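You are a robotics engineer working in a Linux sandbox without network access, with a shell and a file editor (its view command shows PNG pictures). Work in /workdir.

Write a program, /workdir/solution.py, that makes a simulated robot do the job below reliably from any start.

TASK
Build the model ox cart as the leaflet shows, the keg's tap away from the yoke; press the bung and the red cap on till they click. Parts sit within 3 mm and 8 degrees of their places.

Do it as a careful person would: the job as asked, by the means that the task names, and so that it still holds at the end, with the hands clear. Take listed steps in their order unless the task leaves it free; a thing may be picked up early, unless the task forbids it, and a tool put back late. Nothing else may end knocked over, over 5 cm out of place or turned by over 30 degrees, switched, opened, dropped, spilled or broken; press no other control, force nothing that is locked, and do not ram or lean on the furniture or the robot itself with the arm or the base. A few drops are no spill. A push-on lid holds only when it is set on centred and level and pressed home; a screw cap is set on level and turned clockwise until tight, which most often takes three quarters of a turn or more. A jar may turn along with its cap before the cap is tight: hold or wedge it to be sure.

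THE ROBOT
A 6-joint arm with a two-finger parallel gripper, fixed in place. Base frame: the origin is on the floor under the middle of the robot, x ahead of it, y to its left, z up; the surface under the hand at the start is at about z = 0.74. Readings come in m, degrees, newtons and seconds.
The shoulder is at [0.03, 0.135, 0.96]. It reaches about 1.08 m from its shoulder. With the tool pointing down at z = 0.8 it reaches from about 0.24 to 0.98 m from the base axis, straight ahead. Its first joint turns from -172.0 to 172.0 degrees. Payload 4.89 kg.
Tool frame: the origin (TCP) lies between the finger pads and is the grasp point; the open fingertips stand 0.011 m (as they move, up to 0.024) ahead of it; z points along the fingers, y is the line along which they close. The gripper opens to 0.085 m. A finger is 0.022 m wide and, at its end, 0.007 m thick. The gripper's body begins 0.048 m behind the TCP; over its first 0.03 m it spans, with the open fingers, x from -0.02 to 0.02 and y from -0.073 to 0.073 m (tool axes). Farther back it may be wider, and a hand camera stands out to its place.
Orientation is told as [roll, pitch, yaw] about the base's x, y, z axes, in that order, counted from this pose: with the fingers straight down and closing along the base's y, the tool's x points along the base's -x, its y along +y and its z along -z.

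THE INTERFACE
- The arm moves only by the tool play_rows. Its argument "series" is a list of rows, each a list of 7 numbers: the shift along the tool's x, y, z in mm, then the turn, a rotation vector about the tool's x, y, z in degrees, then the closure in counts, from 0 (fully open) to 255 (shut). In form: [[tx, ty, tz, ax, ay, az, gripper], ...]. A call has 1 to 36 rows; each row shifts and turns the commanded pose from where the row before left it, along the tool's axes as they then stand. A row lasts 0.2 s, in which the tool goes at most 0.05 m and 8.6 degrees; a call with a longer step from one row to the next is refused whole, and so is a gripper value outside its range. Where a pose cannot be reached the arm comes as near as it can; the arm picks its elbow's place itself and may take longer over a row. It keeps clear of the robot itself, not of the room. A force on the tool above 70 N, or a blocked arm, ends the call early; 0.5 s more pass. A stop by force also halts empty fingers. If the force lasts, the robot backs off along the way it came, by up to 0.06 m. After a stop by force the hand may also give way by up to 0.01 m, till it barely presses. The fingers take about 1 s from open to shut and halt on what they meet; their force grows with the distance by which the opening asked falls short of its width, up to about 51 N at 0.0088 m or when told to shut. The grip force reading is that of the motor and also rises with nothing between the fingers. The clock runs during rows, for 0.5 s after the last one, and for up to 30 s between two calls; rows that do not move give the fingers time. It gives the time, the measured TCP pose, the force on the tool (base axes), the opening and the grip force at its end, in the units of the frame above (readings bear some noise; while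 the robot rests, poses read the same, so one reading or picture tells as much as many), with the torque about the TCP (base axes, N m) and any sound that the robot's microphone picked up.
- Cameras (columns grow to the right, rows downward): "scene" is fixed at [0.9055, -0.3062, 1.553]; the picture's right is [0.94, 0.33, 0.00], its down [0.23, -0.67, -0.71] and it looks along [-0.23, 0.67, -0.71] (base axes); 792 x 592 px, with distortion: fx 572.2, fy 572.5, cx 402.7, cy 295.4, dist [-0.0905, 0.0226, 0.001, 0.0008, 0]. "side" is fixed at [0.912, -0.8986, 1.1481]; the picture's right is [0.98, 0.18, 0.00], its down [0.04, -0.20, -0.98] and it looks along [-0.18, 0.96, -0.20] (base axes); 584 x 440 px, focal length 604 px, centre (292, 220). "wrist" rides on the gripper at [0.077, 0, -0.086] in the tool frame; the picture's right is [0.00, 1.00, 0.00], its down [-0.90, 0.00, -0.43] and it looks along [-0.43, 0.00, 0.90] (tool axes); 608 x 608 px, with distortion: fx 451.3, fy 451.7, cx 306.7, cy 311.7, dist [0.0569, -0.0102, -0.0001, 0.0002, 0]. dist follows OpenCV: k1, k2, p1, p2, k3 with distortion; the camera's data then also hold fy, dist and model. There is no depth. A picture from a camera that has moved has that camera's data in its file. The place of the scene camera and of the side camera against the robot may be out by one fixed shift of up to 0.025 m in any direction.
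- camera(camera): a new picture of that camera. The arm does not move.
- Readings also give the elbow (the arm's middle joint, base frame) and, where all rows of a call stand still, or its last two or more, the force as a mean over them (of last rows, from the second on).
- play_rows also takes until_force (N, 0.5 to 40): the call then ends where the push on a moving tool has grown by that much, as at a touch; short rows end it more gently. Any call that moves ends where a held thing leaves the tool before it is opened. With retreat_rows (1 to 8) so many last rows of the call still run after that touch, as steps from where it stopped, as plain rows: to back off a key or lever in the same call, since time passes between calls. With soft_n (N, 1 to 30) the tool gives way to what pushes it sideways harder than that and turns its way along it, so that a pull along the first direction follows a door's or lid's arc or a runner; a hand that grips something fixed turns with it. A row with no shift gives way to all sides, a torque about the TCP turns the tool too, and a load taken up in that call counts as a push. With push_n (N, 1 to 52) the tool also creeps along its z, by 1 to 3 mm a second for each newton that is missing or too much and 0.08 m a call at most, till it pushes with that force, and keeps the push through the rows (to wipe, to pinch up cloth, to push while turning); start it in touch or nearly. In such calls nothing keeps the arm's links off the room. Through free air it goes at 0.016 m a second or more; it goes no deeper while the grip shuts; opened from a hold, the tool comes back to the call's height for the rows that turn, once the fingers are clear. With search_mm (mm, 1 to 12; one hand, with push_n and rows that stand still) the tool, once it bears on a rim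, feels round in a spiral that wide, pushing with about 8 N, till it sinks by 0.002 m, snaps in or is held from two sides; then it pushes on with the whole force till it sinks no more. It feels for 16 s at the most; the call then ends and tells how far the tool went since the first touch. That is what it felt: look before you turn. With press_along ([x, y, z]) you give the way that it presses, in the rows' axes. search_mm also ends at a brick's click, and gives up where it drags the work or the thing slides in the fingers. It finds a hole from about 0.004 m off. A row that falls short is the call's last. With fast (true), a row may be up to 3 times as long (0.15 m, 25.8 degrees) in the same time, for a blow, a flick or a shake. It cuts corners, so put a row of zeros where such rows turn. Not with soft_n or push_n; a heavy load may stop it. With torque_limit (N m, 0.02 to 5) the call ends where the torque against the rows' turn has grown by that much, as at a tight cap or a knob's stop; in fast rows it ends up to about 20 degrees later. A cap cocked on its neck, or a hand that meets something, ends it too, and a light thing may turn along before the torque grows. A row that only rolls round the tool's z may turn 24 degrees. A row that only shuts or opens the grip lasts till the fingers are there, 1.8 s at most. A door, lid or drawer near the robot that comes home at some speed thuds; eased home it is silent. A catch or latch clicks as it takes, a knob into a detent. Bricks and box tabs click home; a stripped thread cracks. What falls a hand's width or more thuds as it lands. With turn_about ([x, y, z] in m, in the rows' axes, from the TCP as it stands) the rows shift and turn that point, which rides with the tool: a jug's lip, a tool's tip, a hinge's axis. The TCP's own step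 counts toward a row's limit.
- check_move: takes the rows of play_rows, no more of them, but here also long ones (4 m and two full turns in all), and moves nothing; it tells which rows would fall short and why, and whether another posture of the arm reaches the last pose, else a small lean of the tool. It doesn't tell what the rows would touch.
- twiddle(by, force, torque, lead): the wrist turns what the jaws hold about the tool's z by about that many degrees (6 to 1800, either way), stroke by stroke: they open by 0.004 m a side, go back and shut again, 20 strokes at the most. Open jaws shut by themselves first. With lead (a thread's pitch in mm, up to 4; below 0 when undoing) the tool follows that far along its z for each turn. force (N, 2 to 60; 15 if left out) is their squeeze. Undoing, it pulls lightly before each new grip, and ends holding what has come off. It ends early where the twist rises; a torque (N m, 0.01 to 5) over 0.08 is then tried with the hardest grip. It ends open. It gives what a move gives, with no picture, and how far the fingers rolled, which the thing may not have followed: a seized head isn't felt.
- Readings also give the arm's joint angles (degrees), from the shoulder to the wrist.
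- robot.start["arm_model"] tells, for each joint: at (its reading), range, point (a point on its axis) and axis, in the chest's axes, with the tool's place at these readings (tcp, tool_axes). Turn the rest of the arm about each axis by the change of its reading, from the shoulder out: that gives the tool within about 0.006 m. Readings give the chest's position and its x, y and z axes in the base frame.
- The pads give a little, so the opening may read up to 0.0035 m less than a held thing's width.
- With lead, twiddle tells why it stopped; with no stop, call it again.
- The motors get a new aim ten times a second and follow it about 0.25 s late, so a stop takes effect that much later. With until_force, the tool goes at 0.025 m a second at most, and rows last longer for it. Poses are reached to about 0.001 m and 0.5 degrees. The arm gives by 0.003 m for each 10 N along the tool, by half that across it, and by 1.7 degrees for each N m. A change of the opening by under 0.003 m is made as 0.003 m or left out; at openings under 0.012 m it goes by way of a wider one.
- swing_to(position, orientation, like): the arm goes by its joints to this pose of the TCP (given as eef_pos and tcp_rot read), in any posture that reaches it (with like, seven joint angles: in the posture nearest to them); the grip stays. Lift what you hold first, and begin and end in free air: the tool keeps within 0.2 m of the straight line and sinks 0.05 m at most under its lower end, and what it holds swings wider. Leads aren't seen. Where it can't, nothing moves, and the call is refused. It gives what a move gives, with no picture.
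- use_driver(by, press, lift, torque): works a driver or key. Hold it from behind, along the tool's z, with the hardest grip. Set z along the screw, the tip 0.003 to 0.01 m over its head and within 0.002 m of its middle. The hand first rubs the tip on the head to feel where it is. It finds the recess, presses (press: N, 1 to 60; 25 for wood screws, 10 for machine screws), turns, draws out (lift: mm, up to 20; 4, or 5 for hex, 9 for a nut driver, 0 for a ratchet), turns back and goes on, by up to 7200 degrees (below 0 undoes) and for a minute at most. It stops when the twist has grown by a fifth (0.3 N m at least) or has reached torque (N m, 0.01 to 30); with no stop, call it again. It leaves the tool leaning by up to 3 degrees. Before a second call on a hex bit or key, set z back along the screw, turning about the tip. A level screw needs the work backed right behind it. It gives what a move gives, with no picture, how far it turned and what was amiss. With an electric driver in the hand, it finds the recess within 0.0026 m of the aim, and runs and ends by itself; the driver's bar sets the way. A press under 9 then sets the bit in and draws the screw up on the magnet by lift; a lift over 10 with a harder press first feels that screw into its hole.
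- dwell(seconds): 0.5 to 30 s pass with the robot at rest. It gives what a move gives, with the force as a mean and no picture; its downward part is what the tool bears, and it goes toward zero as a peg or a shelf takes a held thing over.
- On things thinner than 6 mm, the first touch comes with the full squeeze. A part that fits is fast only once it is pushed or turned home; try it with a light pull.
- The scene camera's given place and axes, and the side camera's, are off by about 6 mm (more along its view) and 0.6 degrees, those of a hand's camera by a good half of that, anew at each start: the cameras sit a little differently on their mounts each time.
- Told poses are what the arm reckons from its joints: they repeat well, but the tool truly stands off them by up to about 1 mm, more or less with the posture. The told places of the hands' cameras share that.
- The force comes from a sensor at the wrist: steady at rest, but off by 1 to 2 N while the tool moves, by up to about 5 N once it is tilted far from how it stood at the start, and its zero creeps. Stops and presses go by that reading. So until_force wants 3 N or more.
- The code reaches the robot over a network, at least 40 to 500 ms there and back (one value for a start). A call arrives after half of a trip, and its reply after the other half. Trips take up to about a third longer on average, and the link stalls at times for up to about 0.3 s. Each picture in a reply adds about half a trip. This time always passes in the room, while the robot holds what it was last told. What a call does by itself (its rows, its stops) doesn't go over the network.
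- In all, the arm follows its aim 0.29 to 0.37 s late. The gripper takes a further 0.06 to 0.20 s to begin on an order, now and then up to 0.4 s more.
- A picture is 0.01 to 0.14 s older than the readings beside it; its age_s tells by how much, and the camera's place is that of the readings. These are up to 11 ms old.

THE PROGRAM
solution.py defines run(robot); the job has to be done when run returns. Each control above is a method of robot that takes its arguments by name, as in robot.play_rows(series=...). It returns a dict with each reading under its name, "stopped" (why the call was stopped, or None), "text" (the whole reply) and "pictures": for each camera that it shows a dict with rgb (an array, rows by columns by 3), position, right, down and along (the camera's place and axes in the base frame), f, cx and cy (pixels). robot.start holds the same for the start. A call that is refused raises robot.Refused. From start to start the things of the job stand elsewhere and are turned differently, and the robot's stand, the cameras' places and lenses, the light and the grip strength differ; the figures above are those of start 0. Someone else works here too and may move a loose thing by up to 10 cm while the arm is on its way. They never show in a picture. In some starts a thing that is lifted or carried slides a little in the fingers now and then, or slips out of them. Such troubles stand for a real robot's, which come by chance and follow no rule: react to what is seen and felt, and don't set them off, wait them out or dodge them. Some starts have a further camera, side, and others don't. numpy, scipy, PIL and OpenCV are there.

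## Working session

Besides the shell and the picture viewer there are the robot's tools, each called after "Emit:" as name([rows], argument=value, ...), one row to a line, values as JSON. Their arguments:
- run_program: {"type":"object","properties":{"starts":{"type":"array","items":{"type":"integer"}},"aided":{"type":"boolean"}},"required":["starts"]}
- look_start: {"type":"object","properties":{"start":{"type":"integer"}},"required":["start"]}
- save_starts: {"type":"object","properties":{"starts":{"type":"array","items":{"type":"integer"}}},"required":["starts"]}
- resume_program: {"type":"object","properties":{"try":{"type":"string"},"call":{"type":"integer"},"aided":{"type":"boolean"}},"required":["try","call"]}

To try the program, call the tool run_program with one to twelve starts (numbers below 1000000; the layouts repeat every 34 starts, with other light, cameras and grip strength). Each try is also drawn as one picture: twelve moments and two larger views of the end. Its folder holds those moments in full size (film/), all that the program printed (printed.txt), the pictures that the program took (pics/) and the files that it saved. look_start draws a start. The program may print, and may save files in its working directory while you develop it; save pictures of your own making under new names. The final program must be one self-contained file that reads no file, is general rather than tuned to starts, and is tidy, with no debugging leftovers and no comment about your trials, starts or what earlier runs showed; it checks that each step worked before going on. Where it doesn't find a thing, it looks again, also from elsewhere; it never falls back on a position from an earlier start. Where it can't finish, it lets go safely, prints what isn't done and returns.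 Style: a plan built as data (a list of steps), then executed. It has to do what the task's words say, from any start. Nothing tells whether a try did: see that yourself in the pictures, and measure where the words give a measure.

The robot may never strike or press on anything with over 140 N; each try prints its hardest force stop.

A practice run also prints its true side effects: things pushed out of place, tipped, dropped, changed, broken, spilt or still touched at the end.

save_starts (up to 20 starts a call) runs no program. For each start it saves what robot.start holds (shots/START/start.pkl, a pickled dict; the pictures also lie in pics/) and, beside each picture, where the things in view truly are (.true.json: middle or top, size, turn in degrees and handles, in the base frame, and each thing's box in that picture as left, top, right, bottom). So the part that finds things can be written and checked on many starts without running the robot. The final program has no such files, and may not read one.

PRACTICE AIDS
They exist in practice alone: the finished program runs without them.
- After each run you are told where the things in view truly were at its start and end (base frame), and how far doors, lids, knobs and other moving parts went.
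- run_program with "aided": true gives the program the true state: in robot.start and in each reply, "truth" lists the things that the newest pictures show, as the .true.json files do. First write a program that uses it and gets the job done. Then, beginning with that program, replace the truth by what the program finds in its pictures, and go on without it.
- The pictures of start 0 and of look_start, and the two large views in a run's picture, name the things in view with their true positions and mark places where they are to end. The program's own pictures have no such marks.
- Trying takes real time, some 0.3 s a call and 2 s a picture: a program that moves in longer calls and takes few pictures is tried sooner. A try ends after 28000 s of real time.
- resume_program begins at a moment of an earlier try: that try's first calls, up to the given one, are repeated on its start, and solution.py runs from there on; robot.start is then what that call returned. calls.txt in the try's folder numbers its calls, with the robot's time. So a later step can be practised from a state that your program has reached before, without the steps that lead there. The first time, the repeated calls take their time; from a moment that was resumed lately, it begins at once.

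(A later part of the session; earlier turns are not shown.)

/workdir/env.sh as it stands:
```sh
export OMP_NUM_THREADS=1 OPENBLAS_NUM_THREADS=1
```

View /workdir/v/a.png

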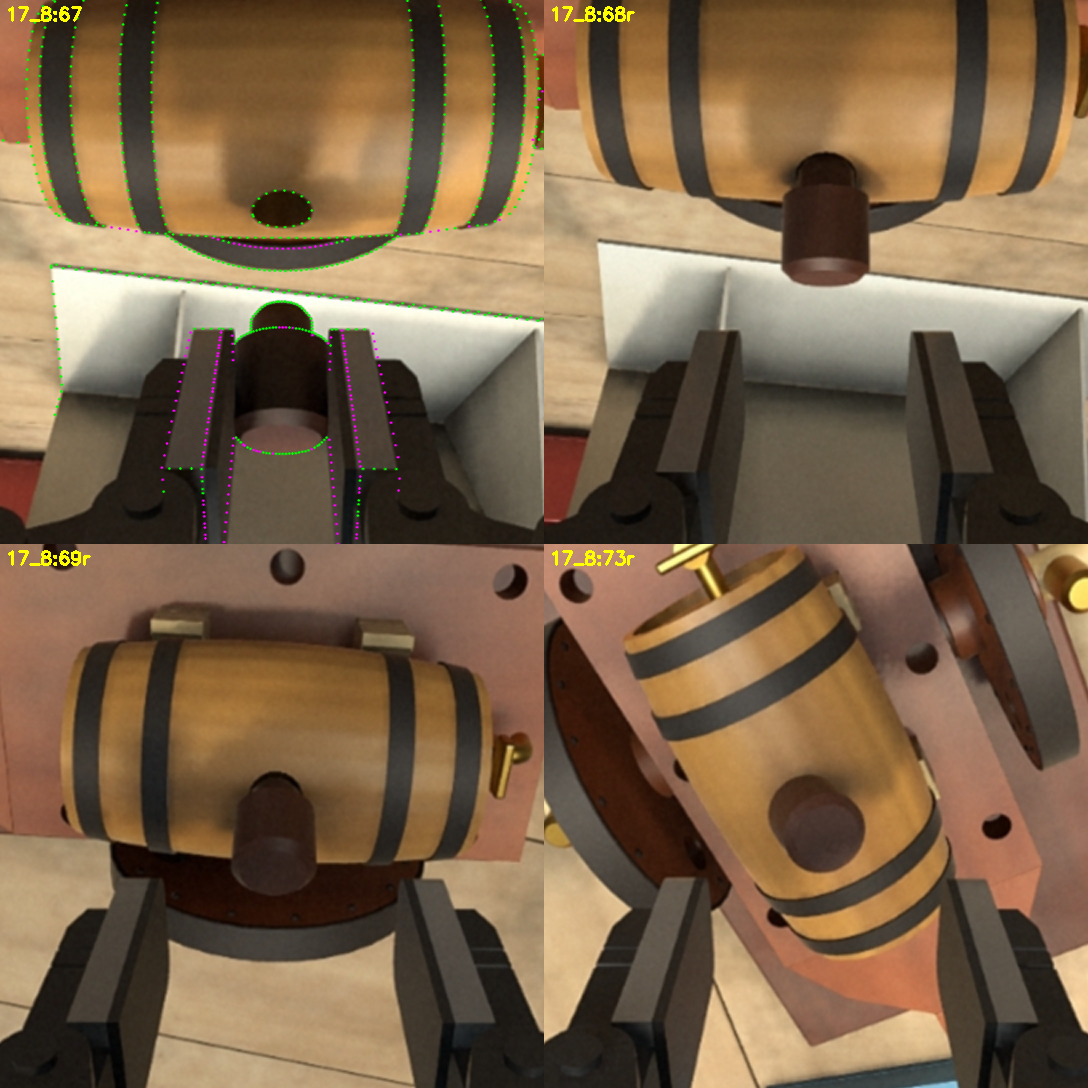

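```bash
cd /workdir && . ./env.sh && g() { grep -v "feel 40 False\|feel 15 False" runs/$1/log.txt | grep -B$3 -A$4 -m1 "$2" | sed 's/array(//g; s/  */ /g; s/\[ /[/g' | cut -c1-170; }; g 017_start4 "PRINT fit pin" 12 24; echo; g 017_start11 "PRINT fit pin" 4 8
```

```text
[79 p28 345s] refit pin True 0.87 [-0.45 -0.13 -0.16 0.46 -0.13 0.29]
[82 p28 350s] feel 8 False before [-0.04 -0.07 0.04] after [0.44 0.01 -0.24 0. 0.03 0.09] [0.3 0.2 -0.4]
[84 p28 355s] held 12.9 [0.1 0.3 -1. ] [0.15 -0. -0.24 -0. -0.01 -0. ]
[87 p29 369s] sight 0.92 1 [-0.01 0. -0.06 -0.01 0.51 0.01]
[89 p29 375s] feel 7 True before [-0. -0.12 -0.78] after [-0.1 0.23 1.88 0.26 -0.1 0.07] [0.3 0.3 -0.1]
[96 p31 386s] reckon [-1.07 -0.07 -0.11 0.08 0.1 0.03]
[96 p31 387s] spot pin 2 0.84 [-4.72 0.3 -1.17 0.1 -172.17 -0.53]
[96 p31 388s] take pin [545.2 275.63 745.2 ] cost 11.8 tilt 60 30 ((0, 0, 9.5), [0., 1., 0.]), 13) open 24 24
[99 p32 398s] refit pin True 0.92 [0.01 -0.18 -0.12 0.02 -0.09 0.03]
[102 p32 403s] feel 8 False before [0.17 -0.26 -0.2 ] after [0.04 -0.47 1.02 -0.03 0.02 0.05] [2.7 1.3 1.9]
[104 p32 408s] held 12.5 [2.9 1.5 1.5] [-0.55 -0. 0.87 0. 0.03 -0. ]
[105 p32 413s] TEXT stopped in row 19: the held thing left the tool; the commanded pose is now the measured one [] [0.9, -0.2, -1.8]
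[105 p32 413s] PRINT fit pin: the arm was stopped on its way
[107 p32 416s] feel 10 False before [0.1 -0.2 0. ] after [0.2 -0.1 -0.2 0. 0. 0. ] [0.7 0.3 -1.6]
[112 p34 424s] spot pin 2 0.69 [-62.52 -21.78 14.9 -0.72 0.14 129.15]
[116 p36 433s] spot pin 2 0.53 [-0.42 -1.05 1.27 -9.55 14.26 -0.52]
[120 p38 463s] spot pin 2 0.82 [-0.24 -0.28 -0.23 0.41 0.08 -1.99]
[120 p38 466s] take pin [487.65 903.54 746.02] cost 7.5 tilt 30 30 ((0, 0, 9.5), [0., 1., 0.]), 13) open 24 24
[123 p39 474s] refit pin True 0.88 [0.3 -0.75 -0.24 -0.71 -0.14 -0.28]
[126 p39 480s] feel 8 False before [0.55 -0.11 0.25] after [0.38 -0.25 -0.94 0.1 -0.04 -0.03] [1.5 1.1 -0.1]
[128 p39 485s] held 12.9 [1.2 1.3 -1.2] [0.71 -0. -0.7 -0. -0.09 0. ]
[129 p39 486s] TEXT stopped in row 5: the held thing left the tool; the commanded pose is now the measured one ['heard: thud'] [1.0, 1.4, -0.3]
[129 p39 486s] PRINT fit pin: the arm was stopped on its way
[131 p39 489s] feel 10 False before [0. -0.1 -0.1] after [-0.1 -0.2 0.1 -0.1 -0.02 0.1 ] [1.4 1.4 -0.5]
[158 p52 532s] spot pin 13 0.75 [-8.88 50.51 -0.16 -0.45 -0.41 -73.78]
[162 p54 541s] spot pin 2 0.56 [-0.4 0.9 -1.17 9.97 -13.71 -0.64]
[166 p56 567s] spot pin 2 0.87 [0.28 0.02 0. 0.14 0.26 0.51]
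[166 p56 569s] take pin [472.98 940.56 746.28] cost 14.0 tilt 30 30 ((0, 0, 9.5), [0. , 0.91, -0.42]), 19) open 30 30
[169 p57 578s] refit pin True 0.94 [0.3 -0.18 -0.29 -0.54 0.36 0.66]
[172 p57 584s] feel 8 False before [0.28 0.38 -0.04] after [0.19 0.36 -0.45 0.03 0.02 -0.14] [1.3 1.4 0.3]
[174 p57 588s] held 12.9 [1.3 1.2 -0.3] [-0.25 0. -0.19 -0. -0.03 0. ]
[178 p57 603s] feel 7 False before [0.12 0.32 -0.95] after [0.57 0.26 1.54 0.06 0.19 0.06] [0.7 1.1 2.9]
[185 p59 615s] spot pin 2 0.89 [3.48 2.19 -0.5 -96.07 152.07 0.28]
[185 p59 617s] take pin [604.44 702.42 745.57] cost 0.0 tilt 0 0 ((0, 0, 9.5), [0., 1., 0.]), 13) open 24 24
[188 p60 626s] refit pin True 0.82 [-0.32 0.09 -0.1 0.3 0.08 0.08]
[191 p60 631s] feel 8 False before [0.44 0.23 -0.35] after [-0.07 -0.07 -0.9 -0.1 -0.04 0.01] [0.4 0.3 -0.2]
[193 p60 636s] held 12.5 [0.2 0.2 -1.1] [-0.05 0. -0.62 0. -0.11 -0. ]

[73 p25 398s] sits wheel True 0.82 [0.01 -0.27 0.23] [-0.22 0.13 0. ]
[78 p27 409s] spot pin 2 0.94 [0.09 0.02 -0.42 -0.17 0.02 -0.07]
[78 p27 411s] take pin [266.74 478.53 746.1 ] cost 12.2 tilt 38 52 ((0, 0, 16), [0., 1., 0.]), 13) open 24 24
[81 p28 420s] refit pin False 0.0 [0. 0. 0. 0. -0. 0.]
[81 p28 420s] PRINT fit pin: the pin is not where it was
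[83 p28 423s] feel 10 False before [0. 0. 0.] after [0.1 -0.1 0.1 -0. 0. 0. ] [0.6 -1. 0.9]
[87 p30 431s] spot pin 2 0.85 [113.3 1.21 -0.04 81.1 160.3 -0.96]
[91 p32 440s] spot pin 2 0.85 [-0.17 -0.25 0.3 0.52 0.21 0.68]
[96 p34 462s] spot pin 2 0.9 [0.23 0.09 -0.34 -0.06 0.08 0.56]
[96 p34 465s] take pin [296.72 893.08 746.06] cost 3.2 tilt 15 15 ((0, 0, 9.5), [0., 1., 0.]), 13) open 24 24
[99 p35 475s] refit pin True 0.9 [-0.03 -0.51 -0.03 -0.2 0.15 0.1 ]
[102 p35 481s] feel 8 False before [0.08 0.52 0.41] after [-0.09 0.84 0.48 -0.12 -0.15 -0.19] [0.8 0.8 0.8]
[104 p35 486s] held 12.8 [0.6 -0.2 -0.2] [-0.55 -0. 0.25 -0. -0.05 0. ]
```

```bash
cd /workdir && ls && wc -l src/*.py && cat src/i_job.py
```

```text
build.py
dev.py
e1.py
ed.py
env.sh
exp1.py
exp2.py
exp3.py
exp_common.py
fake.py
fit_frame.py
fit_joint.py
fit_pad.py
fit_parts.py
gt.py
gt2.py
lg.sh
log.txt
mem.py
mv.py
pics
runs
rv.py
score.py
shapefit.py
sheet.py
shots
solution.py
src
src_v1
src_v2
src_v3
start0
t1.py
t10.py
t11.py
t12.py
t13.py
t14.py
t15.py
t16.py
t17.py
t18.py
t19.py
t2.py
t20.py
t21.py
t22.py
t23.py
t24.py
t25.py
t26.py
t27.py
t28.py
t29.py
t3.py
t30.py
t4.py
t5.py
t6.py
t7.py
t8.py
t9.py
truth.py
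v
   151 src/a_geo.py
   204 src/b_shape.py
   217 src/c_models.py
   179 src/d_view.py
   231 src/e_find.py
   182 src/f_arm.py
   175 src/g_grasp.py
   292 src/h_scene.py
   375 src/i_job.py
    87 src/z_dev.py
  2093 total


# ---------------------------------------------------------------- the job

# A part's place is given in its host's frame, and out is the shift from which it comes in.
Step = namedtuple("Step", "action kind host place out", defaults=[None] * 4)

PLAN = [
    Step("survey", "table"),
    *[Step("fit", "wheel", "frame", lying(Y, at=(-45, 67 * side, 78)), 61 * side * Y) for side in (1, -1)],
    *[Step("fit", "pin", "frame", pose((-45, 91.8 * side, 85.8)), 28 * Z) for side in (1, -1)],
    *[Step("fit", "saddle", "frame", pose((x, 0, 104)), 17 * Z) for x in (-73, -17)],
    Step("fit", "keg", "frame", pose((-45, 0, 140)), 20 * Z),
    Step("fit", "bung", "keg", pose((0, 0, 28.5)), 16 * Z),
    Step("press", "bung"),
    Step("check", "cart"),
    *[Step("fit", "stake", "frame", pose((x, y, 104)), 18 * Z) for x, y in STAKE_HOLES],
    Step("fit", "yoke", "frame", pose((135.4, 0, 104)), 28 * Z),
    Step("fit", "cap", "frame", pose((135.4, 0, 118)), 16 * Z),
    Step("press", "cap"),
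    Step("check", "cart"),
]

# How far short of its place a part may be let go: it drops in by itself, or is pressed home afterwards.
SHORT = {"wheel": 2, "pin": 10, "saddle": 4, "keg": 3.5, "bung": 3, "stake": 5, "yoke": 5, "cap": 3}
PRESSED = [step.kind for step in PLAN if step.action == "press"]
# By how much a host may have moved since it was last seen, along and about the base's axes.
PLAY = {**dict.fromkeys(("frame", *RACKS), (1.5, 1.5, 0.2, 0.1, 0.1, 1)), "keg": (0.7, 0.7, 0.3, 2, 2, 0.7)}
STAND_OFF, TRIES = 42, 10


def squared(T, pinch):
    """A part's pose in the hand once the pads have centred it and turned it square to them."""
    axis = T[:3, :3] @ pinch.axis
    T = pivoted(T, swing(axis, np.sign(axis[1]) * Y), np.array(pinch.centre, float))
    return shifted(T, -apply(T, pinch.centre)[1] * Y)


def hover(site, stance):
    """The tool pose at which the held part is looked at before it goes to a site."""
    return shifted(stance.tool, site.out + 14 * unit(site.out))


class Builder:
    """Carries out the steps of the plan. For each step that is done, done holds the part that it dealt with."""

    def __init__(self, robot):
        self.scene = Scene(robot)
        self.arm, self.done, self.move, self.shunned = self.scene.arm, {}, None, []

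    def host(self, step):
        return self.scene.all(step.host)[0]

    def goal(self, step):
        T = self.host(step).T
        return T @ step.place, T[:3, :3] @ step.out

    def undo(self, part):
        """Counts a part as loose again."""
        self.done, part.host = {number: thing for number, thing in self.done.items() if thing is not part}, None

    # ---- handling one part

    def take(self, part):
        scene, arm, stance, grasp = self.scene, self.arm, self.move.take, self.move.grasp
        part.T, before = nearest_alike(part.kind, part.T, stance.tool @ inv(grasp.T)), shifted(stance.tool, STAND_OFF * stance.way)
        if scene.room().clearance(before, arm.opening) < 8 or arm.opening < stance.opening:
            arm.open_to(stance.opening)
        scene.travel(before, 40)
        if not scene.refit(part, [scene.look()], (1.5, 1.5, 0.4, 1, 1, 3), scene.bodies(part)):
            if part.host:
                part.host.doubted = True
            part.doubted = True
            raise Setback(f"the {part.kind} is not where it was")
        tool = part.T @ grasp.T
        arm.open_to(stance.opening)
        arm.line(shifted(tool, STAND_OFF * stance.way))
        stopped = arm.feel(tool, 8) and apart(arm.at, tool)[0] > 2
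        part.host, arm.clicked = None, False
        if not stopped:
            arm.shut()
        if stopped or not (8 if grasp.pinch.rough else grasp.pinch.width - 4.5) < arm.opening < grasp.pinch.width + 2:
            arm.open_to(stance.opening)
            arm.line(shifted(tool, STAND_OFF * stance.way))
            self.shunned.append(tool)
            raise Setback(f"the fingers did not get hold of the {part.kind}")
        scene.held, scene.in_hand = part, squared(inv(arm.at) @ part.T, grasp.pinch)
        if arm.feel(shifted(arm.aim, self.move.origin.out), 40, 4):
            raise Setback(f"the {part.kind} did not come along")

    def holds(self):
        return self.arm.opening > min(self.move.grasp.pinch.width / 2, 8)

    def sight(self, view):
        """Corrects the pose of the held part, which may have slid in the fingers, and tells whether it was seen."""
        scene, shape, pivot = self.scene, self.scene.held.shape, np.array(self.move.grasp.pinch.centre, float)
        others, was = scene.bodies(*scene.family(scene.held)), view.tool @ scene.in_hand
        spread, best = np.array((2, 0.3, 2, 0.7, 5, 0.7)), (-1, None)
        for x, z, tip in sorted(itertools.product((0, -5, 5), (0, -4, 4, 9), (0, -12, 12, -25, 25)), key=np.linalg.norm):
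            T = view.tool @ shifted(pivoted(scene.in_hand, turn(Y, tip), pivot), (x, 0, z))
            T = fit(shape, T, [view], stiffness(spread, view.tool[:3, :3]), others, (12, 8, 5, 3, 2), pivot=pivot)
            best = max(best, (agreement(shape, T, [view], others)[0] - np.linalg.norm((x, z, tip / 3)) / 150, T), key=lambda b: b[0])
            if best[0] > 0.62:
                break
        value, T = best
        if value < 0.3:
            return False
        slide = offset(was, T, pivot)
        if np.linalg.norm(slide[:3]) < 2.2 and np.linalg.norm(slide[3:]) < 5:
            T = fit(shape, T, [view], stiffness(spread / (12, 1, 12, 1, 5, 1), view.tool[:3, :3]), others, (3, 2), was, pivot)
        scene.in_hand = inv(view.tool) @ T
        return True

    def tool_for(self, goal):
        return nearest_alike(self.scene.held.kind, goal, self.arm.aim @ self.scene.in_hand) @ inv(self.scene.in_hand)

    def line_up(self, step):
        """From a picture of the held part and its host: the tool pose that puts the part in its place."""
        scene, view, host, part = self.scene, self.scene.look(), self.host(step), self.scene.held
        if not self.sight(view):
            raise Setback(f"the {part.kind} is not to be seen in the hand")
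        if not scene.refit(host, [view], PLAY[host.kind], scene.bodies(host) + [(part.shape, view.tool @ scene.in_hand)], (6, 4, 3, 2)):
            host.doubted = True
            raise Setback(f"the {host.kind} is not where it was")
        tool = self.tool_for(self.goal(step)[0])
        if scene.room().clearance(tool, self.arm.opening) < -1.5:
            raise Setback(f"the {part.kind} has slid too far in the fingers")
        return tool

    def let_go(self, stance):
        scene, arm, part = self.scene, self.arm, self.scene.held
        scene.move(part, arm.at @ scene.in_hand)
        scene.held = None
        arm.open_to(stance.opening)
        arm.feel(shifted(arm.aim, STAND_OFF * stance.way), 15, 5)

    def slide_in(self, step, tool, force):
        """Slides the held part into its place, and tells how far short of it the part stops."""
        arm, way, free = self.arm, unit(self.goal(step)[1]), self.arm.force
        level = abs(way[2]) < 0.5
        if level:
            # A sideways push would move the light cart sooner than stop the hand, so the entry is checked by eye.
            arm.feel(shifted(tool, 0.65 * self.goal(step)[1]), force, 2)
            tool, before = self.line_up(step), tool
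            if apart(tool, before)[0] > 4:
                return np.inf
            arm.aim = arm.at
            tool = shifted(arm.at, (tool - arm.at)[:3, 3] @ way * way)
        arm.feel(tool if level else shifted(tool, -2 * way), force, 2)
        if step.kind in PRESSED and step.host not in RACKS:
            # A catch springs back if it is let go half way, so it is pushed home while the fingers keep the part straight.
            for push in (12, 19, 26, 33, 40, 47, 54, 54, 54):
                if not arm.clicked and -1 < (arm.at - tool)[:3, 3] @ way < 9.5:
                    arm.bear(free + push * way)
            arm.play([arm.at] * 2)
        return (arm.at - tool)[:3, 3] @ way

    def insert(self, step):
        scene, arm, stance, out = self.scene, self.arm, self.move.put, self.goal(step)[1]
        scene.travel(hover(self.move.site, stance), 40)
        for force, aside in ((9, 0), (12, 1.4), (15, -1.4), (20, 0)):
            tool = self.line_up(step)
            away = (tool @ scene.in_hand)[:3, 3] - (tool @ scene.mount)[:3, 3]
            tool = shifted(tool, aside * unit(np.cross(np.cross(out, away), out)))
            arm.line(shifted(tool, out))
            try:
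                if self.slide_in(step, tool, force) < SHORT[step.kind] and self.holds():
                    return self.let_go(stance)
            finally:
                if scene.held:
                    arm.feel(shifted(tool, out + 6 * unit(out)), 25, 4)
            if not self.holds():
                raise Setback(f"the {step.kind} slipped out")
        self.shunned.append(tool)
        raise Setback(f"the {step.kind} does not go in")

    def set_down(self, site, stance):
        scene, arm = self.scene, self.arm
        scene.travel(hover(site, stance), 40)
        tool = stance.tool
        if not self.move.grasp.pinch.rough and self.sight(scene.look()):
            if scene.room().clearance(self.tool_for(site.T), arm.opening) > -1:
                tool = self.tool_for(site.T)
        arm.line(shifted(tool, site.out))
        arm.feel(shifted(tool, -2 * unit(site.out)), 7, 2)
        self.let_go(stance)

    def sits(self, step, part, views):
        """Tells whether the views show a part in its place or, before it is pressed, ready over it."""
        (goal, out), others = self.goal(step), self.scene.bodies(part)
        goal = nearest_alike(part.kind, goal, part.T)
        proud = part.kind in PRESSED and list(self.done.values()).count(part) < 2
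        if proud:
            goal = shifted(goal, np.clip((part.T - goal)[:3, 3] @ unit(out), 0, 9) * unit(out))
        spread = (2, 0.5, 0.5, 6, 1, 1) if part.kind == "keg" else (0.4, 0.4, 3, 3, 3, 2)
        trials = [fit(part.shape, T, views, stiffness(spread, goal[:3, :3]), others, (6, 4, 3, 2), goal, 0 * X) for T in (goal, part.T)]
        value, T = max(((merit(part.shape, T, views, others, self.scene.palette), T) for T in trials), key=lambda t: t[0])
        if value > 0.35:
            self.scene.move(part, T)
        far, turned = apart(T, nearest_alike(part.kind, goal, T))
        most_far, most_turned = (4, 25) if proud else (2, 5.5) if part.kind == "keg" else (2.5, 7.5)
        return value > 0.35 and far < most_far and turned < most_turned

    def verify(self, step, part, views):
        """Tells whether a part sits right, looking again from close by if the given views leave a doubt."""
        scene, host = self.scene, self.host(step)

        def shown(views):
            scene.refit(host, views, PLAY[host.kind], scene.bodies(host), (6, 4, 3, 2))
            return self.sits(step, part, views)

        return shown(views) or shown(scene.inspect(part) or [])

    def recover(self):
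        """Empties the hand after a setback: puts a held part down, or notes where it fell."""
        scene, arm, part = self.scene, self.arm, self.scene.held
        arm.play([arm.at] * 3)
        if not part or not self.holds():
            if part:
                scene.held = None
                scene.move(part, pose(arm.at[:3, 3] * (1, 1, 0) + TABLE * Z) @ RESTS[part.kind][0])
            arm.feel(shifted(arm.aim, 15 * Z), 10, 5)
            return
        try:
            self.set_down(self.move.origin, self.move.take)
        except Setback:
            arm.play([arm.at] * 3)
            if self.holds():
                arm.feel(shifted(arm.aim, (TABLE - arm.aim[2, 3]) * Z), 5, 5)
                self.let_go(self.move.take)
            else:
                self.recover()

    # ---- the steps

    def survey(self, number, step):
        self.scene.survey()

    def stops(self, step, part, room):
        """Sites for a regrasp: on the bare table, and in the empty seats of the racks."""
        scene, kind = self.scene, part.kind
        sites = [Site(room, kind, pose(place, turn(Z, yaw)) @ rest, LIFT, self.shunned)
                 for place in scene.free_places(part, 5 if kind == "keg" else 10)
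                 for rest in STEADY_RESTS[kind] for yaw in range(0, 360, 45)]
        for rack, place in SEATS[kind] if kind in ("pin", "bung", "stake") else []:
            seat = step._replace(host=rack, place=place)
            if scene.all(rack) and all(apart(t.T, self.goal(seat)[0])[0] > 15 for t in scene.all(kind)):
                sites.append(Site(room, kind, *self.goal(seat), self.shunned, seat))
        return sites

    def plan_move(self, step, part, bearable):
        """The next move for a part, or None. A part that is in its place already is drawn out the way it came."""
        scene, (T, out) = self.scene, self.goal(step)
        room, off = scene.room(part), (part.T - T)[:3, 3]
        engaged = np.linalg.norm(np.cross(off, unit(out))) < 6 and np.linalg.norm(off) < np.linalg.norm(out)
        lies = shifted(part.T, max(0, TABLE - apply(part.T, part.shape.corners)[:, 2].min()) * Z)
        for _ in range(6):
            here = Site(room, part.kind, lies, out if engaged else LIFT, self.shunned)
            there = Site(room, part.kind, T, out, self.shunned, step)
            move = shared_grasp(here, there)
            if not move or move.cost > bearable:
                move = first_move([here, *self.stops(step, part, room), there]) or move
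            if not move:
                break
            lifted, load = shifted(move.take.tool, here.out), (part.shape, inv(move.grasp.T))
            if not route(scene.room(), self.arm.aim, shifted(move.take.tool, STAND_OFF * move.take.way), move.take.opening):
                self.shunned.append(move.take.tool)
            elif not route(room, lifted, hover(move.site, move.put), move.grasp.pinch.width, load):
                self.shunned.append(move.put.tool)
            else:
                return move

    def fit(self, number, step):
        scene = self.scene
        spares = [t for t in scene.all(step.kind) if t not in self.done.values()]
        spares.sort(key=lambda t: (bool(t.host), np.linalg.norm(t.middle - self.goal(step)[0][:3, 3])))
        for moves in range(6 + len(spares)):
            if not spares:
                raise Setback(f"the hand can't get at the {step.kind}")
            part = spares[0]
            if not part.host or part.doubted:
                scene.locate(part)
            self.move = self.plan_move(step, part, 13 + 4 * moves)
            if not self.move:
                spares.pop(0)
                continue
            self.take(part)
            target = self.move.site.step
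            if not target:
                self.set_down(self.move.site, self.move.put)
                continue
            self.insert(target)
            if self.verify(target, part, [scene.look()]):
                part.host = self.host(target)
                if target is step:
                    return part
        raise Setback(f"the {step.kind} is not in its place")

    def press(self, number, step):
        """Presses a part home with the fingertips, unless it has clicked as it was fitted."""
        scene, arm, part, fitting = self.scene, self.arm, self.done[number - 1], PLAN[number - 1]
        if arm.clicked:
            return part
        room, over = scene.room(part), (fingertip(0) + 8) * Z
        tools = [pose(apply(part.T, part.shape.hi * Z) + over, looking(yaw)) for yaw in range(0, 360, 15)]
        tool = min(tools, key=lambda T: arm.kinematics.strain(T) - min(room.clearance(T, 0), 10) + apart(T, arm.aim)[1] / 100)
        arm.open_to(40)
        scene.travel(shifted(tool, 20 * Z), 30)
        if not self.verify(fitting, part, [scene.look()]):
            self.undo(part)
            raise Setback(f"the {part.kind} is not where it was")
        home = nearest_alike(part.kind, self.goal(fitting)[0], part.T)
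        top = apply(part.T, part.shape.hi * Z)
        lean = (apply(home, (part.shape.hi + (inv(home) @ part.T)[:3, 3]) * Z) - top) * (1, 1, 0)
        tool = pose(top + over + lean / 2, tool[:3, :3])
        scene.travel(shifted(tool, 10 * Z))
        arm.shut()
        arm.feel(shifted(tool, -17 * Z), 4, 2)
        if np.linalg.norm(lean) > 1.5:
            # A part that leans is stood up under a light touch; pressed as it is, it would shove its host aside.
            arm.play([shifted(arm.aim, lean * s) for s in np.linspace(0, 1, 8)], push_n=3)
            arm.aim = arm.at
        for force in (10, 20, 32, 44, 52, 52):
            if not arm.clicked:
                arm.play([arm.aim] * 7, push_n=force)
        arm.aim = arm.at
        arm.line(shifted(arm.at, 60 * Z))
        self.done[number] = part
        if arm.clicked:
            scene.move(part, home)
            return part
        arm.open_to(40)
        if not self.verify(fitting, part, [scene.look()]):
            del self.done[number]
            raise Setback(f"the {part.kind} did not click")
        return part

    def check(self, number, step):
        """Looks over all that is fitted so far, except the saddles: they are hidden, but the keg shows how they sit."""
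        scene, frame = self.scene, self.scene.all("frame")[0]
        views = scene.views_of(frame, 4, 330, (0, 20))
        if not scene.refit(frame, views, PLAY["frame"], scene.bodies(frame)):
            frame.doubted = True
            raise Setback("the frame is not where it was")
        for n, part in sorted(self.done.items()):
            if PLAN[n].action == "fit" and part.kind != "saddle" and not self.verify(PLAN[n], part, views):
                self.undo(part)
                raise Setback(f"the {part.kind} is out of place")

    def build(self):
        """Works through the plan, and returns the numbers of the steps that could not be done."""
        setbacks = [0] * len(PLAN)
        while True:
            left = [n for n in range(len(PLAN)) if n not in self.done]
            if not left or setbacks[left[0]] >= TRIES:
                return left
            number, step = left[0], PLAN[left[0]]
            try:
                if setbacks[number] % 3 == 2 and self.scene.all("frame"):
                    self.scene.refresh()
                for thing in self.scene.things:
                    if thing.doubted and thing.kind in ("frame", "keg", *RACKS):
                        self.scene.locate(thing)
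                self.done[number] = getattr(self, step.action)(number, step)
                self.shunned = []
            except Setback as setback:
                print(f"{step.action} {step.kind}: {setback}")
                setbacks[number] += 1
                with contextlib.suppress(Setback):
                    self.recover()


def run(robot):
    left = Builder(robot).build()
    print("Not done: " + ", ".join(f"{PLAN[n].action} {PLAN[n].kind}" for n in left) if left else "The ox cart is built.")
```

```bash
cd /workdir && cat src/f_arm.py src/g_grasp.py
```

```text
# ---------------------------------------------------------------- moving the arm

# How far the arm gives for each newton, along the tool's axes.
GIVE = np.array([0.25, 0.25, 0.45])


class Setback(Exception):
    """Something went otherwise than planned; the step can be tried again."""


class Blocked(Setback):
    """No way was found for the arm, so it has not moved."""


class Room:
    """The things that the robot has to keep clear of."""

    def __init__(self, kinematics, bodies):
        self.kinematics, self.bodies = kinematics, bodies
        self.clouds = [apply(T, shape.cloud) for shape, T in bodies]
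        self.boxes = np.array([(c.min(0), c.max(0)) for c in self.clouds]).reshape(-1, 2, 3)

    def around(self, points, limit):
        return np.flatnonzero(np.all((self.boxes[:, 0] < points.max(0) + limit) & (self.boxes[:, 1] > points.min(0) - limit), 1))

    def gap(self, shape, T, limit=20):
        corners = apply(T, shape.corners)
        near = self.around(corners, limit)
        if not len(near):
            return limit
        return min(gaps(np.concatenate([self.clouds[i] for i in near]), [(shape, T)], limit).min(),
                   gaps(corners, [self.bodies[i] for i in near], limit).min())

    def clearance(self, tool, opening, load=None):
        """The least distance of the arm, the hand and its load (shape, pose in the hand) from everything else."""
        q = self.kinematics.joints(tool)
        if np.isnan(q[0]):
            return -np.inf
        elbow, first, second, third = self.kinematics.links(q)[1]
        balls = np.concatenate([np.linspace(a, b, 6) for a, b in [
            ((elbow + first) / 2, first), (first + 0.2 * (first - second), second), (second + 0.2 * (second - third), third),
            (third - 20 * tool[:3, 2], third + 40 * tool[:3, 2])]])
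        found = [gaps(balls, [self.bodies[i] for i in self.around(balls, 80)], 80).min() - 58, balls[:, 2].min() - TABLE - 62]
        for shape, T in [(hand_shape(round(opening)), tool)] + ([(load[0], tool @ load[1])] if load else []):
            height = (shape.corners @ T[2, :3]).min() + T[2, 3] - TABLE
            found += [self.gap(shape, T), height + 4 * (height > 0.85)]
        return min(found)


def paced(path, longest=44.0, count=1):
    """Poses along a path over 0..1, one for each row, that start and stop gently."""
    while True:
        s = np.linspace(0, 1, count + 1)
        poses = [path(x) for x in 0.25 * s + 0.75 * s * s * (3 - 2 * s)]
        worst = max(max(d / longest, a / 7.8) for d, a in map(apart, poses, poses[1:]))
        if worst <= 1:
            return poses[1:]
        count = int(count * min(worst, 3)) + 1


def route(room, A, B, opening, load=None):
    """Rows' poses from A to B: up as far as needed, across by the joints, and down. None if there is no way."""
    kinematics = room.kinematics

    def clear(poses, margin):
        middles = [between(a, b, 0.5) for a, b in zip(poses, poses[1:])]
        return all(room.clearance(T, opening, load) >= margin for T in poses + middles)

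    def lifts(T):
        """Poses above T, drawn in where they would be out of reach, for as long as the way up to them is free."""
        margin = min(room.clearance(T, opening, load) - 1, 3)
        found = [T]
        while found[-1][2, 3] < TABLE + 400:
            ups = [shifted(found[-1], 25 * Z - pull * unit(T[:3, 3] * (1, 1, 0))) for pull in (0, 10, 25, 50, -25)]
            up = next((U for U in ups if kinematics.joints(U)[2] > 18 and clear([found[-1], U], margin)), None)
            if up is None:
                break
            found.append(up)
        return found

    def leg(poses):
        along = lambda s: between(poses[min(int(s), len(poses) - 2)], poses[min(int(s), len(poses) - 2) + 1], s - min(int(s), len(poses) - 2))
        return paced(lambda s: along(s * (len(poses) - 1))) if len(poses) > 1 else []

    if np.isnan(kinematics.joints(np.array([A, B]))).any():
        return None
    ups, downs = lifts(A), lifts(B)
    lowest = 180 if np.linalg.norm((A - B)[:2, 3]) > 150 else 0
    for height in TABLE + np.arange(lowest, 420, 30):
        i, j = (min(np.searchsorted([T[2, 3] for T in side], height), len(side) - 1) for side in (ups, downs))
        qa, qb = kinematics.joints(np.array([ups[i], downs[j]]))
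        across = paced(lambda s: kinematics.links(qa + s * (qb - qa))[0])
        if clear([ups[i]] + across, 8 if len(across) < 4 else 16):
            return leg(ups[:i + 1]) + across + leg(downs[j::-1])
    return None


class Arm:
    """Drives the robot, and keeps track of the pose that it was last told (aim) and the one that it reads (at)."""

    def __init__(self, robot):
        self.robot, self.kinematics, self.clicked = robot, Kinematics(robot.start), False
        self.shift, self.twist = np.zeros(3), np.eye(4)
        self.read(robot.start)
        self.aim, self.closure = self.at, 0

    def reckon_from(self, T):
        """Takes T for the pose in which the tool stands, and corrects the readings by as much from now on."""
        self.shift, self.twist = (T - self.told)[:3, 3], pose(R=self.told[:3, :3].T @ T[:3, :3])
        self.at, self.aim = T, T @ inv(self.at) @ self.aim

    def read(self, reply):
        self.told, self.opening = told_pose(reply), 1000 * reply["gripper_width"]
        self.at = shifted(self.told @ self.twist, self.shift)
        self.force = np.array(reply["contact_force"])
        self.listen(reply)

    def listen(self, reply):
        self.clicked |= bool(re.search("heard:.*(snap|click)", reply["text"]))

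    def picture(self):
        reply = self.robot.camera(camera="wrist")
        self.listen(reply)
        return reply["pictures"]["wrist"]

    def play(self, poses, **options):
        """Runs through the poses, one a row, and tells whether it got to the end."""
        for first in range(0, len(poses), 36):
            some = poses[first:first + 36]
            steps = [self.twist @ inv(a) @ b @ inv(self.twist) for a, b in zip([self.aim] + some, some)]
            rows = [[*D[:3, 3].tolist(), *rotvec(D[:3, :3]).tolist(), self.closure] for D in steps]
            try:
                reply = self.robot.play_rows(series=rows, **options)
            except self.robot.Refused as refusal:
                raise Setback(f"the robot refused a move: {refusal}")
            self.read(reply)
            if reply["stopped"] or "out of reach" in reply["text"]:
                self.aim = self.at
                return False
            self.aim = some[-1]
        return True

    def follow(self, poses, wary=0):
        """A move through free air, which over its last wary millimetres would end at a touch."""
        first = max([0] + [i + 1 for i, T in enumerate(poses) if apart(T, poses[-1])[0] >= wary])
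        if wary:
            arrived = self.play(poses[:first]) and self.play(poses[first:] + poses[-1:], until_force=12)
        else:
            arrived = self.play(poses + poses[-1:])
        if not arrived:
            raise Setback("the arm was stopped on its way")
        far, turned = apart(self.aim, self.at)
        if far > 1.6 or turned > 0.8:
            self.aim = self.at
        else:
            self.aim = between(self.aim, self.at, 0.3)

    def line(self, T, longest=30.0):
        self.follow(paced(lambda s: between(self.aim, T, s), longest))

    def feel(self, T, force, step=2.5):
        """Goes straight to T in short rows, and tells whether it met something on the way."""
        far, turned = apart(self.aim, T)
        count = int(max(far / step, turned / 2)) + 1
        return not self.play([between(self.aim, T, (i + 1) / count) for i in range(count)] + [T], until_force=force)

    def bear(self, force):
        """Shifts the aim by as much as the arm gives, so that the force on the tool comes to read as asked."""
        R = self.aim[:3, :3]
        self.play([shifted(self.aim, R @ (GIVE * (R.T @ (self.force - force))))] * 3)

    def open_to(self, opening):
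        closure = int(np.clip(round((85.3 - opening) / 0.3355), 0, 255))
        if closure != self.closure:
            self.closure = closure
            self.play([self.aim])

    def shut(self):
        self.closure = 255
        self.play([self.aim, self.aim])


# ---------------------------------------------------------------- choosing grasps

# The fingers close along axis on a width about centre, their tips one of the depths beyond it, at one of the leans.
# A rough pinch leaves open how the part lies in the fingers, so it only serves to fetch a part from an awkward place.
Pinch = namedtuple("Pinch", "centre axis width depths cost leans rough", defaults=[range(0, 360, 15), False])
Grasp = namedtuple("Grasp", "T pinch cost")
Stance = namedtuple("Stance", "cost tool way opening")
Move = namedtuple("Move", "cost grasp take put origin site")

LIFT = 30 * Z
STEEP, BACKWARD = (0, 15, 30, 37.5, 45, 52.5, 60, 75, 90), (105, 120, 135, 150)


def askew(z, diameter, length, skews):
    """Rough pinches, not square to its axis, of a cylinder whose middle is at z."""
    return [Pinch((0, 0, z), turn(X, sign * skew) @ Y, round(np.abs(heading(skew)) @ (diameter, length, 0)), (3.5, 2.2),
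                  7 + min(skew, 90 - skew) / 10, range(45, 136, 15), True) for skew in skews for sign in (-1, 1)]


PINCHES = {
    "wheel": [Pinch((0, 44, 0), Z, 12, (14,), 0, [180]), Pinch((0, 0, 11), Y, 28, (3,), 4, STEEP)],
    "pin": [Pinch((0, 0, z), Y, 13, (5, 3.5), (z - 9.5) / 4, STEEP) for z in (9.5, 12, 14.5, 16)]
    + [Pinch((0, 0, 9.5), Y, 13, (3.5,), 2, BACKWARD), Pinch((0, 0, -1), Z, 42, (4, 3), 5, [0])]
    + askew(9.5, 13, 18, (12, 25, 40)) + askew(-1, 4, 42, [78]),
    "bung": [Pinch((0, 0, z), Y, 18, (5, 3.5), (z - 8.5) / 4, STEEP) for z in (8.5, 11, 13.5)]
    + [Pinch((0, 0, z), Y, 18, (3.5,), 4 - z / 3.5, (*BACKWARD, 180)) for z in (7, 3)] + [Pinch((0, 0, 4.5), Z, 25, (5, 3.5), 3, [0])]
    + askew(7.5, 18, 15, (15, 30, 45)) + askew(5, 13, 24, (60, 75)),
    "cap": [Pinch((0, 0, 7.5), Y, 18, (5, 3.5), 0, (*STEEP, *BACKWARD, 180)), Pinch((0, 0, 11.5), Y, 18, (3.5,), 3, STEEP),
            Pinch((0, 0, 10), Z, 20, (4,), 5, [0])] + askew(8, 18, 14, (20, 45)),
    "stake": [Pinch((0, 0, 63), Y, 12.2, (10, 5, 3.5), 0, STEEP), Pinch((0, 0, 40), Y, 12.5, (5, 3.5), 3, STEEP + BACKWARD),
              Pinch((0, 0, 12), Y, 13, (3.5,), 5, (60, 90, 120))],
    "saddle": [Pinch((0, 0, 6), X, 14, (4,), 0), Pinch((0, 18, 7), X, 14, (5,), 1.5),
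               Pinch((0, 0, 10), Y, 58, (7, 4), 2), Pinch((0, 0, -1.5), Z, 19, (4,), 5)],
    "yoke": [Pinch((0, 0, 7), X, 20, (4.5,), 0), Pinch((0, 45, 11), X, 20, (7,), 3), Pinch((0, 45, 11), Z, 14, (6,), 5)],
    "keg": [Pinch((0, 0, 0), turn(X, roll) @ Y, 57, (12, 6), 0.7 * (roll % 22.5 > 0)) for roll in np.arange(0, 180, 11.25)]
    + [Pinch((-27, 0, 0), turn(X, roll) @ Y, 55.5, (8,), 4) for roll in np.arange(0, 180, 22.5)],
}

# The turns about its own z axis after which a part looks as before.
ROUND = ("wheel", "pin", "bung", "cap", "stake")
SPINS = {kind: np.array([pose(R=turn(Z, a)) for a in range(0, 360, 15 if kind in ROUND else 360 if kind == "keg" else 180)])
         for kind in PINCHES}
SPINS["wheel"] = np.r_[SPINS["wheel"], SPINS["wheel"] @ pose(R=turn(X, 180))]


def nearest_alike(kind, goal, T):
    """Of the poses in which a part looks as it does at the goal, the one nearest to T."""
    if kind not in ROUND:
        return min(goal @ SPINS[kind], key=lambda U: apart(U, T)[1])
    axis = -goal[:3, 2] if kind == "wheel" and goal[:3, 2] @ T[:3, 2] < 0 else goal[:3, 2]
    return pose(goal[:3, 3], swing(T[:3, 2], axis) @ T[:3, :3])


@functools.cache
def grasps(kind):
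    """The tool poses, in a part's own frame, at which the fingers fit round it."""
    found, part = [], Room(None, [(SHAPES[kind], np.eye(4))])
    for pinch in PINCHES[kind]:
        first = np.cross(pinch.axis, X if abs(pinch.axis[0]) < 0.5 else -Y)
        for lean in pinch.leans:
            z = turn(pinch.axis, lean) @ first
            for (rank, depth), aside in itertools.product(enumerate(pinch.depths), (0, -3.8, 3.8, -7.5, 7.5)):
                R = axes(z, pinch.axis)
                T = pose(pinch.centre + R @ (aside, 0, depth - fingertip(pinch.width)), R)
                if part.gap(hand_shape(round(pinch.width + 6)), T, 2) > 0.5:
                    cost = pinch.cost + 0.5 * rank + abs(aside) / 7
                    found += [Grasp(T, pinch, cost), Grasp(T @ pose(R=turn(Z, 180)), pinch, cost)]
    return found, np.array([g.T for g in found]), np.array([g.cost for g in found])


class Site:
    """A part's pose at which the hand takes it or lets it go.

    out is the shift that frees the part from there, shunned lists tool poses that have not worked, and step is the
    step that fits the part there, if it is not just put down.
    """

    def __init__(self, room, kind, T, out=LIFT, shunned=(), step=None):
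        self.room, self.kind, self.T, self.out, self.step, self.known = room, kind, T, out, step, {}
        if kind in ROUND and abs(T[2, 2]) < 0.97:
            T = pose(T[:3, 3], axes(T[:3, 2], np.cross(Z, T[:3, 2])))
        all_grasps, from_tool, _ = grasps(kind)
        self.spun = T @ SPINS[kind]
        upward = self.spun[:, 2] @ from_tool
        widths, rough = np.array([(g.pinch.width + 4.5, g.pinch.rough) for g in all_grasps]).T[..., None]
        lowest = upward @ (0, 0, 0, 1) + fingertip(widths) * upward[..., 2] - 11 * np.abs(upward[..., 0]) \
            - (widths / 2 + 7.5) * np.abs(upward[..., 1])
        possible = (upward[..., 2] < -0.42) & (lowest > TABLE + 0.5)
        possible &= (rough == 0) | (np.abs(upward[..., 1]) < 0.27) & (abs(T[2, 2]) < 0.5)
        numbers, spins = np.nonzero(possible)
        tools = self.spun[spins] @ from_tool[numbers]
        costs = room.kinematics.strain(tools) + 3 * np.maximum(tools[:, 2, :3] @ (-0.67, 0, 0.74) + 0.5, 0)
        for tool in shunned:
            costs += 4 * ((tools[:, :3, :3] * tool[:3, :3]).sum((1, 2)) > 2.9)
        self.costs = np.full(possible.shape, np.inf, np.float32)
        self.costs[possible] = costs
        self.least = self.costs.min(1)

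    def stance(self, number, width):
        """The best way to stand at the part with one of its grasps, or None."""
        if number not in self.known:
            found = []
            for i in np.argsort(self.costs[number]):
                if self.costs[number, i] >= min([np.inf] + [s.cost - 0.3 for s in found]):
                    break
                found += self.tried(self.spun[i] @ grasps(self.kind)[1][number], self.costs[number, i], width)
            self.known[number] = min(found, key=lambda s: s.cost, default=None)
            self.least[number] = min([np.inf] + [s.cost for s in found])
        return self.known[number]

    def tried(self, tool, cost, width):
        def least(poses, opening):
            found = np.inf
            for T in poses:
                found = min(found, self.room.clearance(T, opening))
                if found < 0.9:
                    break
            return found

        shut = least([tool, shifted(tool, self.out), shifted(tool, self.out / 2)], width)
        if shut >= 0.9:
            upward = unit(Z - tool[2, 1] * tool[:3, 1])
            for extra, (play, way) in enumerate(itertools.product((11, 7, 4.5), (upward, -tool[:3, 2]))):
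                apart_ = least([shifted(tool, s * way) for s in (0, 12, 26, 42)], width + play)
                if apart_ >= 0.9:
                    tight = max(0, 1 - min(shut, apart_) / 6)
                    return [Stance(cost + 0.5 * extra + 2.5 * tight ** 2, tool, way, width + play)]
        return []


def shared_grasp(here, there, patience=300):
    """The best move from one site to another with one grasp, or None."""
    all_grasps, _, costs = grasps(here.kind)
    bounds, best = costs + here.least + there.least, None
    for number in np.argsort(bounds):
        if bounds[number] >= (best.cost - 0.5 if best else np.inf) or not patience:
            break
        grasp = all_grasps[number]
        a = here.stance(number, grasp.pinch.width)
        b = a and there.stance(number, grasp.pinch.width)
        patience -= bool(a)
        if b and (not best or grasp.cost + a.cost + b.cost < best.cost):
            best = Move(grasp.cost + a.cost + b.cost, grasp, a, b, here, there)
    return best


def first_move(sites, patience=150):
    """The first move of the easiest way from the first site to the last, with regrasps at any of the others.

    Moves are priced by a guess until they are on the best way, and only then worked out.
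    """
    base, last, moves = grasps(sites[0].kind)[2], len(sites) - 1, {}
    ease = np.array([np.exp(-2 * site.least - base) for site in sites], np.float32)
    costs = 2.5 - np.log(ease @ ease.T + 1e-30) / 2
    for _ in range(patience):
        efforts = np.where(costs < 30, 3 + costs + costs ** 2 / 20, np.inf) + [5 * bool(site.step) for site in sites]
        to_go = np.r_[np.full(last, np.inf), 0]
        for _ in range(6):
            to_go = np.minimum(to_go, (efforts + to_go).min(1))
        if to_go[0] == np.inf:
            return None
        way = [0]
        while way[-1] != last:
            way.append(np.argmin(efforts[way[-1]] + to_go))
        leg = next((leg for leg in [(way[-2], last), *zip(way, way[1:])] if leg not in moves), None)
        if not leg:
            return moves[0, way[1]]
        moves[leg] = shared_grasp(sites[leg[0]], sites[leg[1]])
        for i in leg:
            ease[i] = np.exp(-2 * sites[i].least - base)
            costs[i] = costs[:, i] = 2.5 - np.log(ease @ ease[i] + 1e-30) / 2
        for leg, move in moves.items():
            costs[leg] = move.cost if move else np.inf
```

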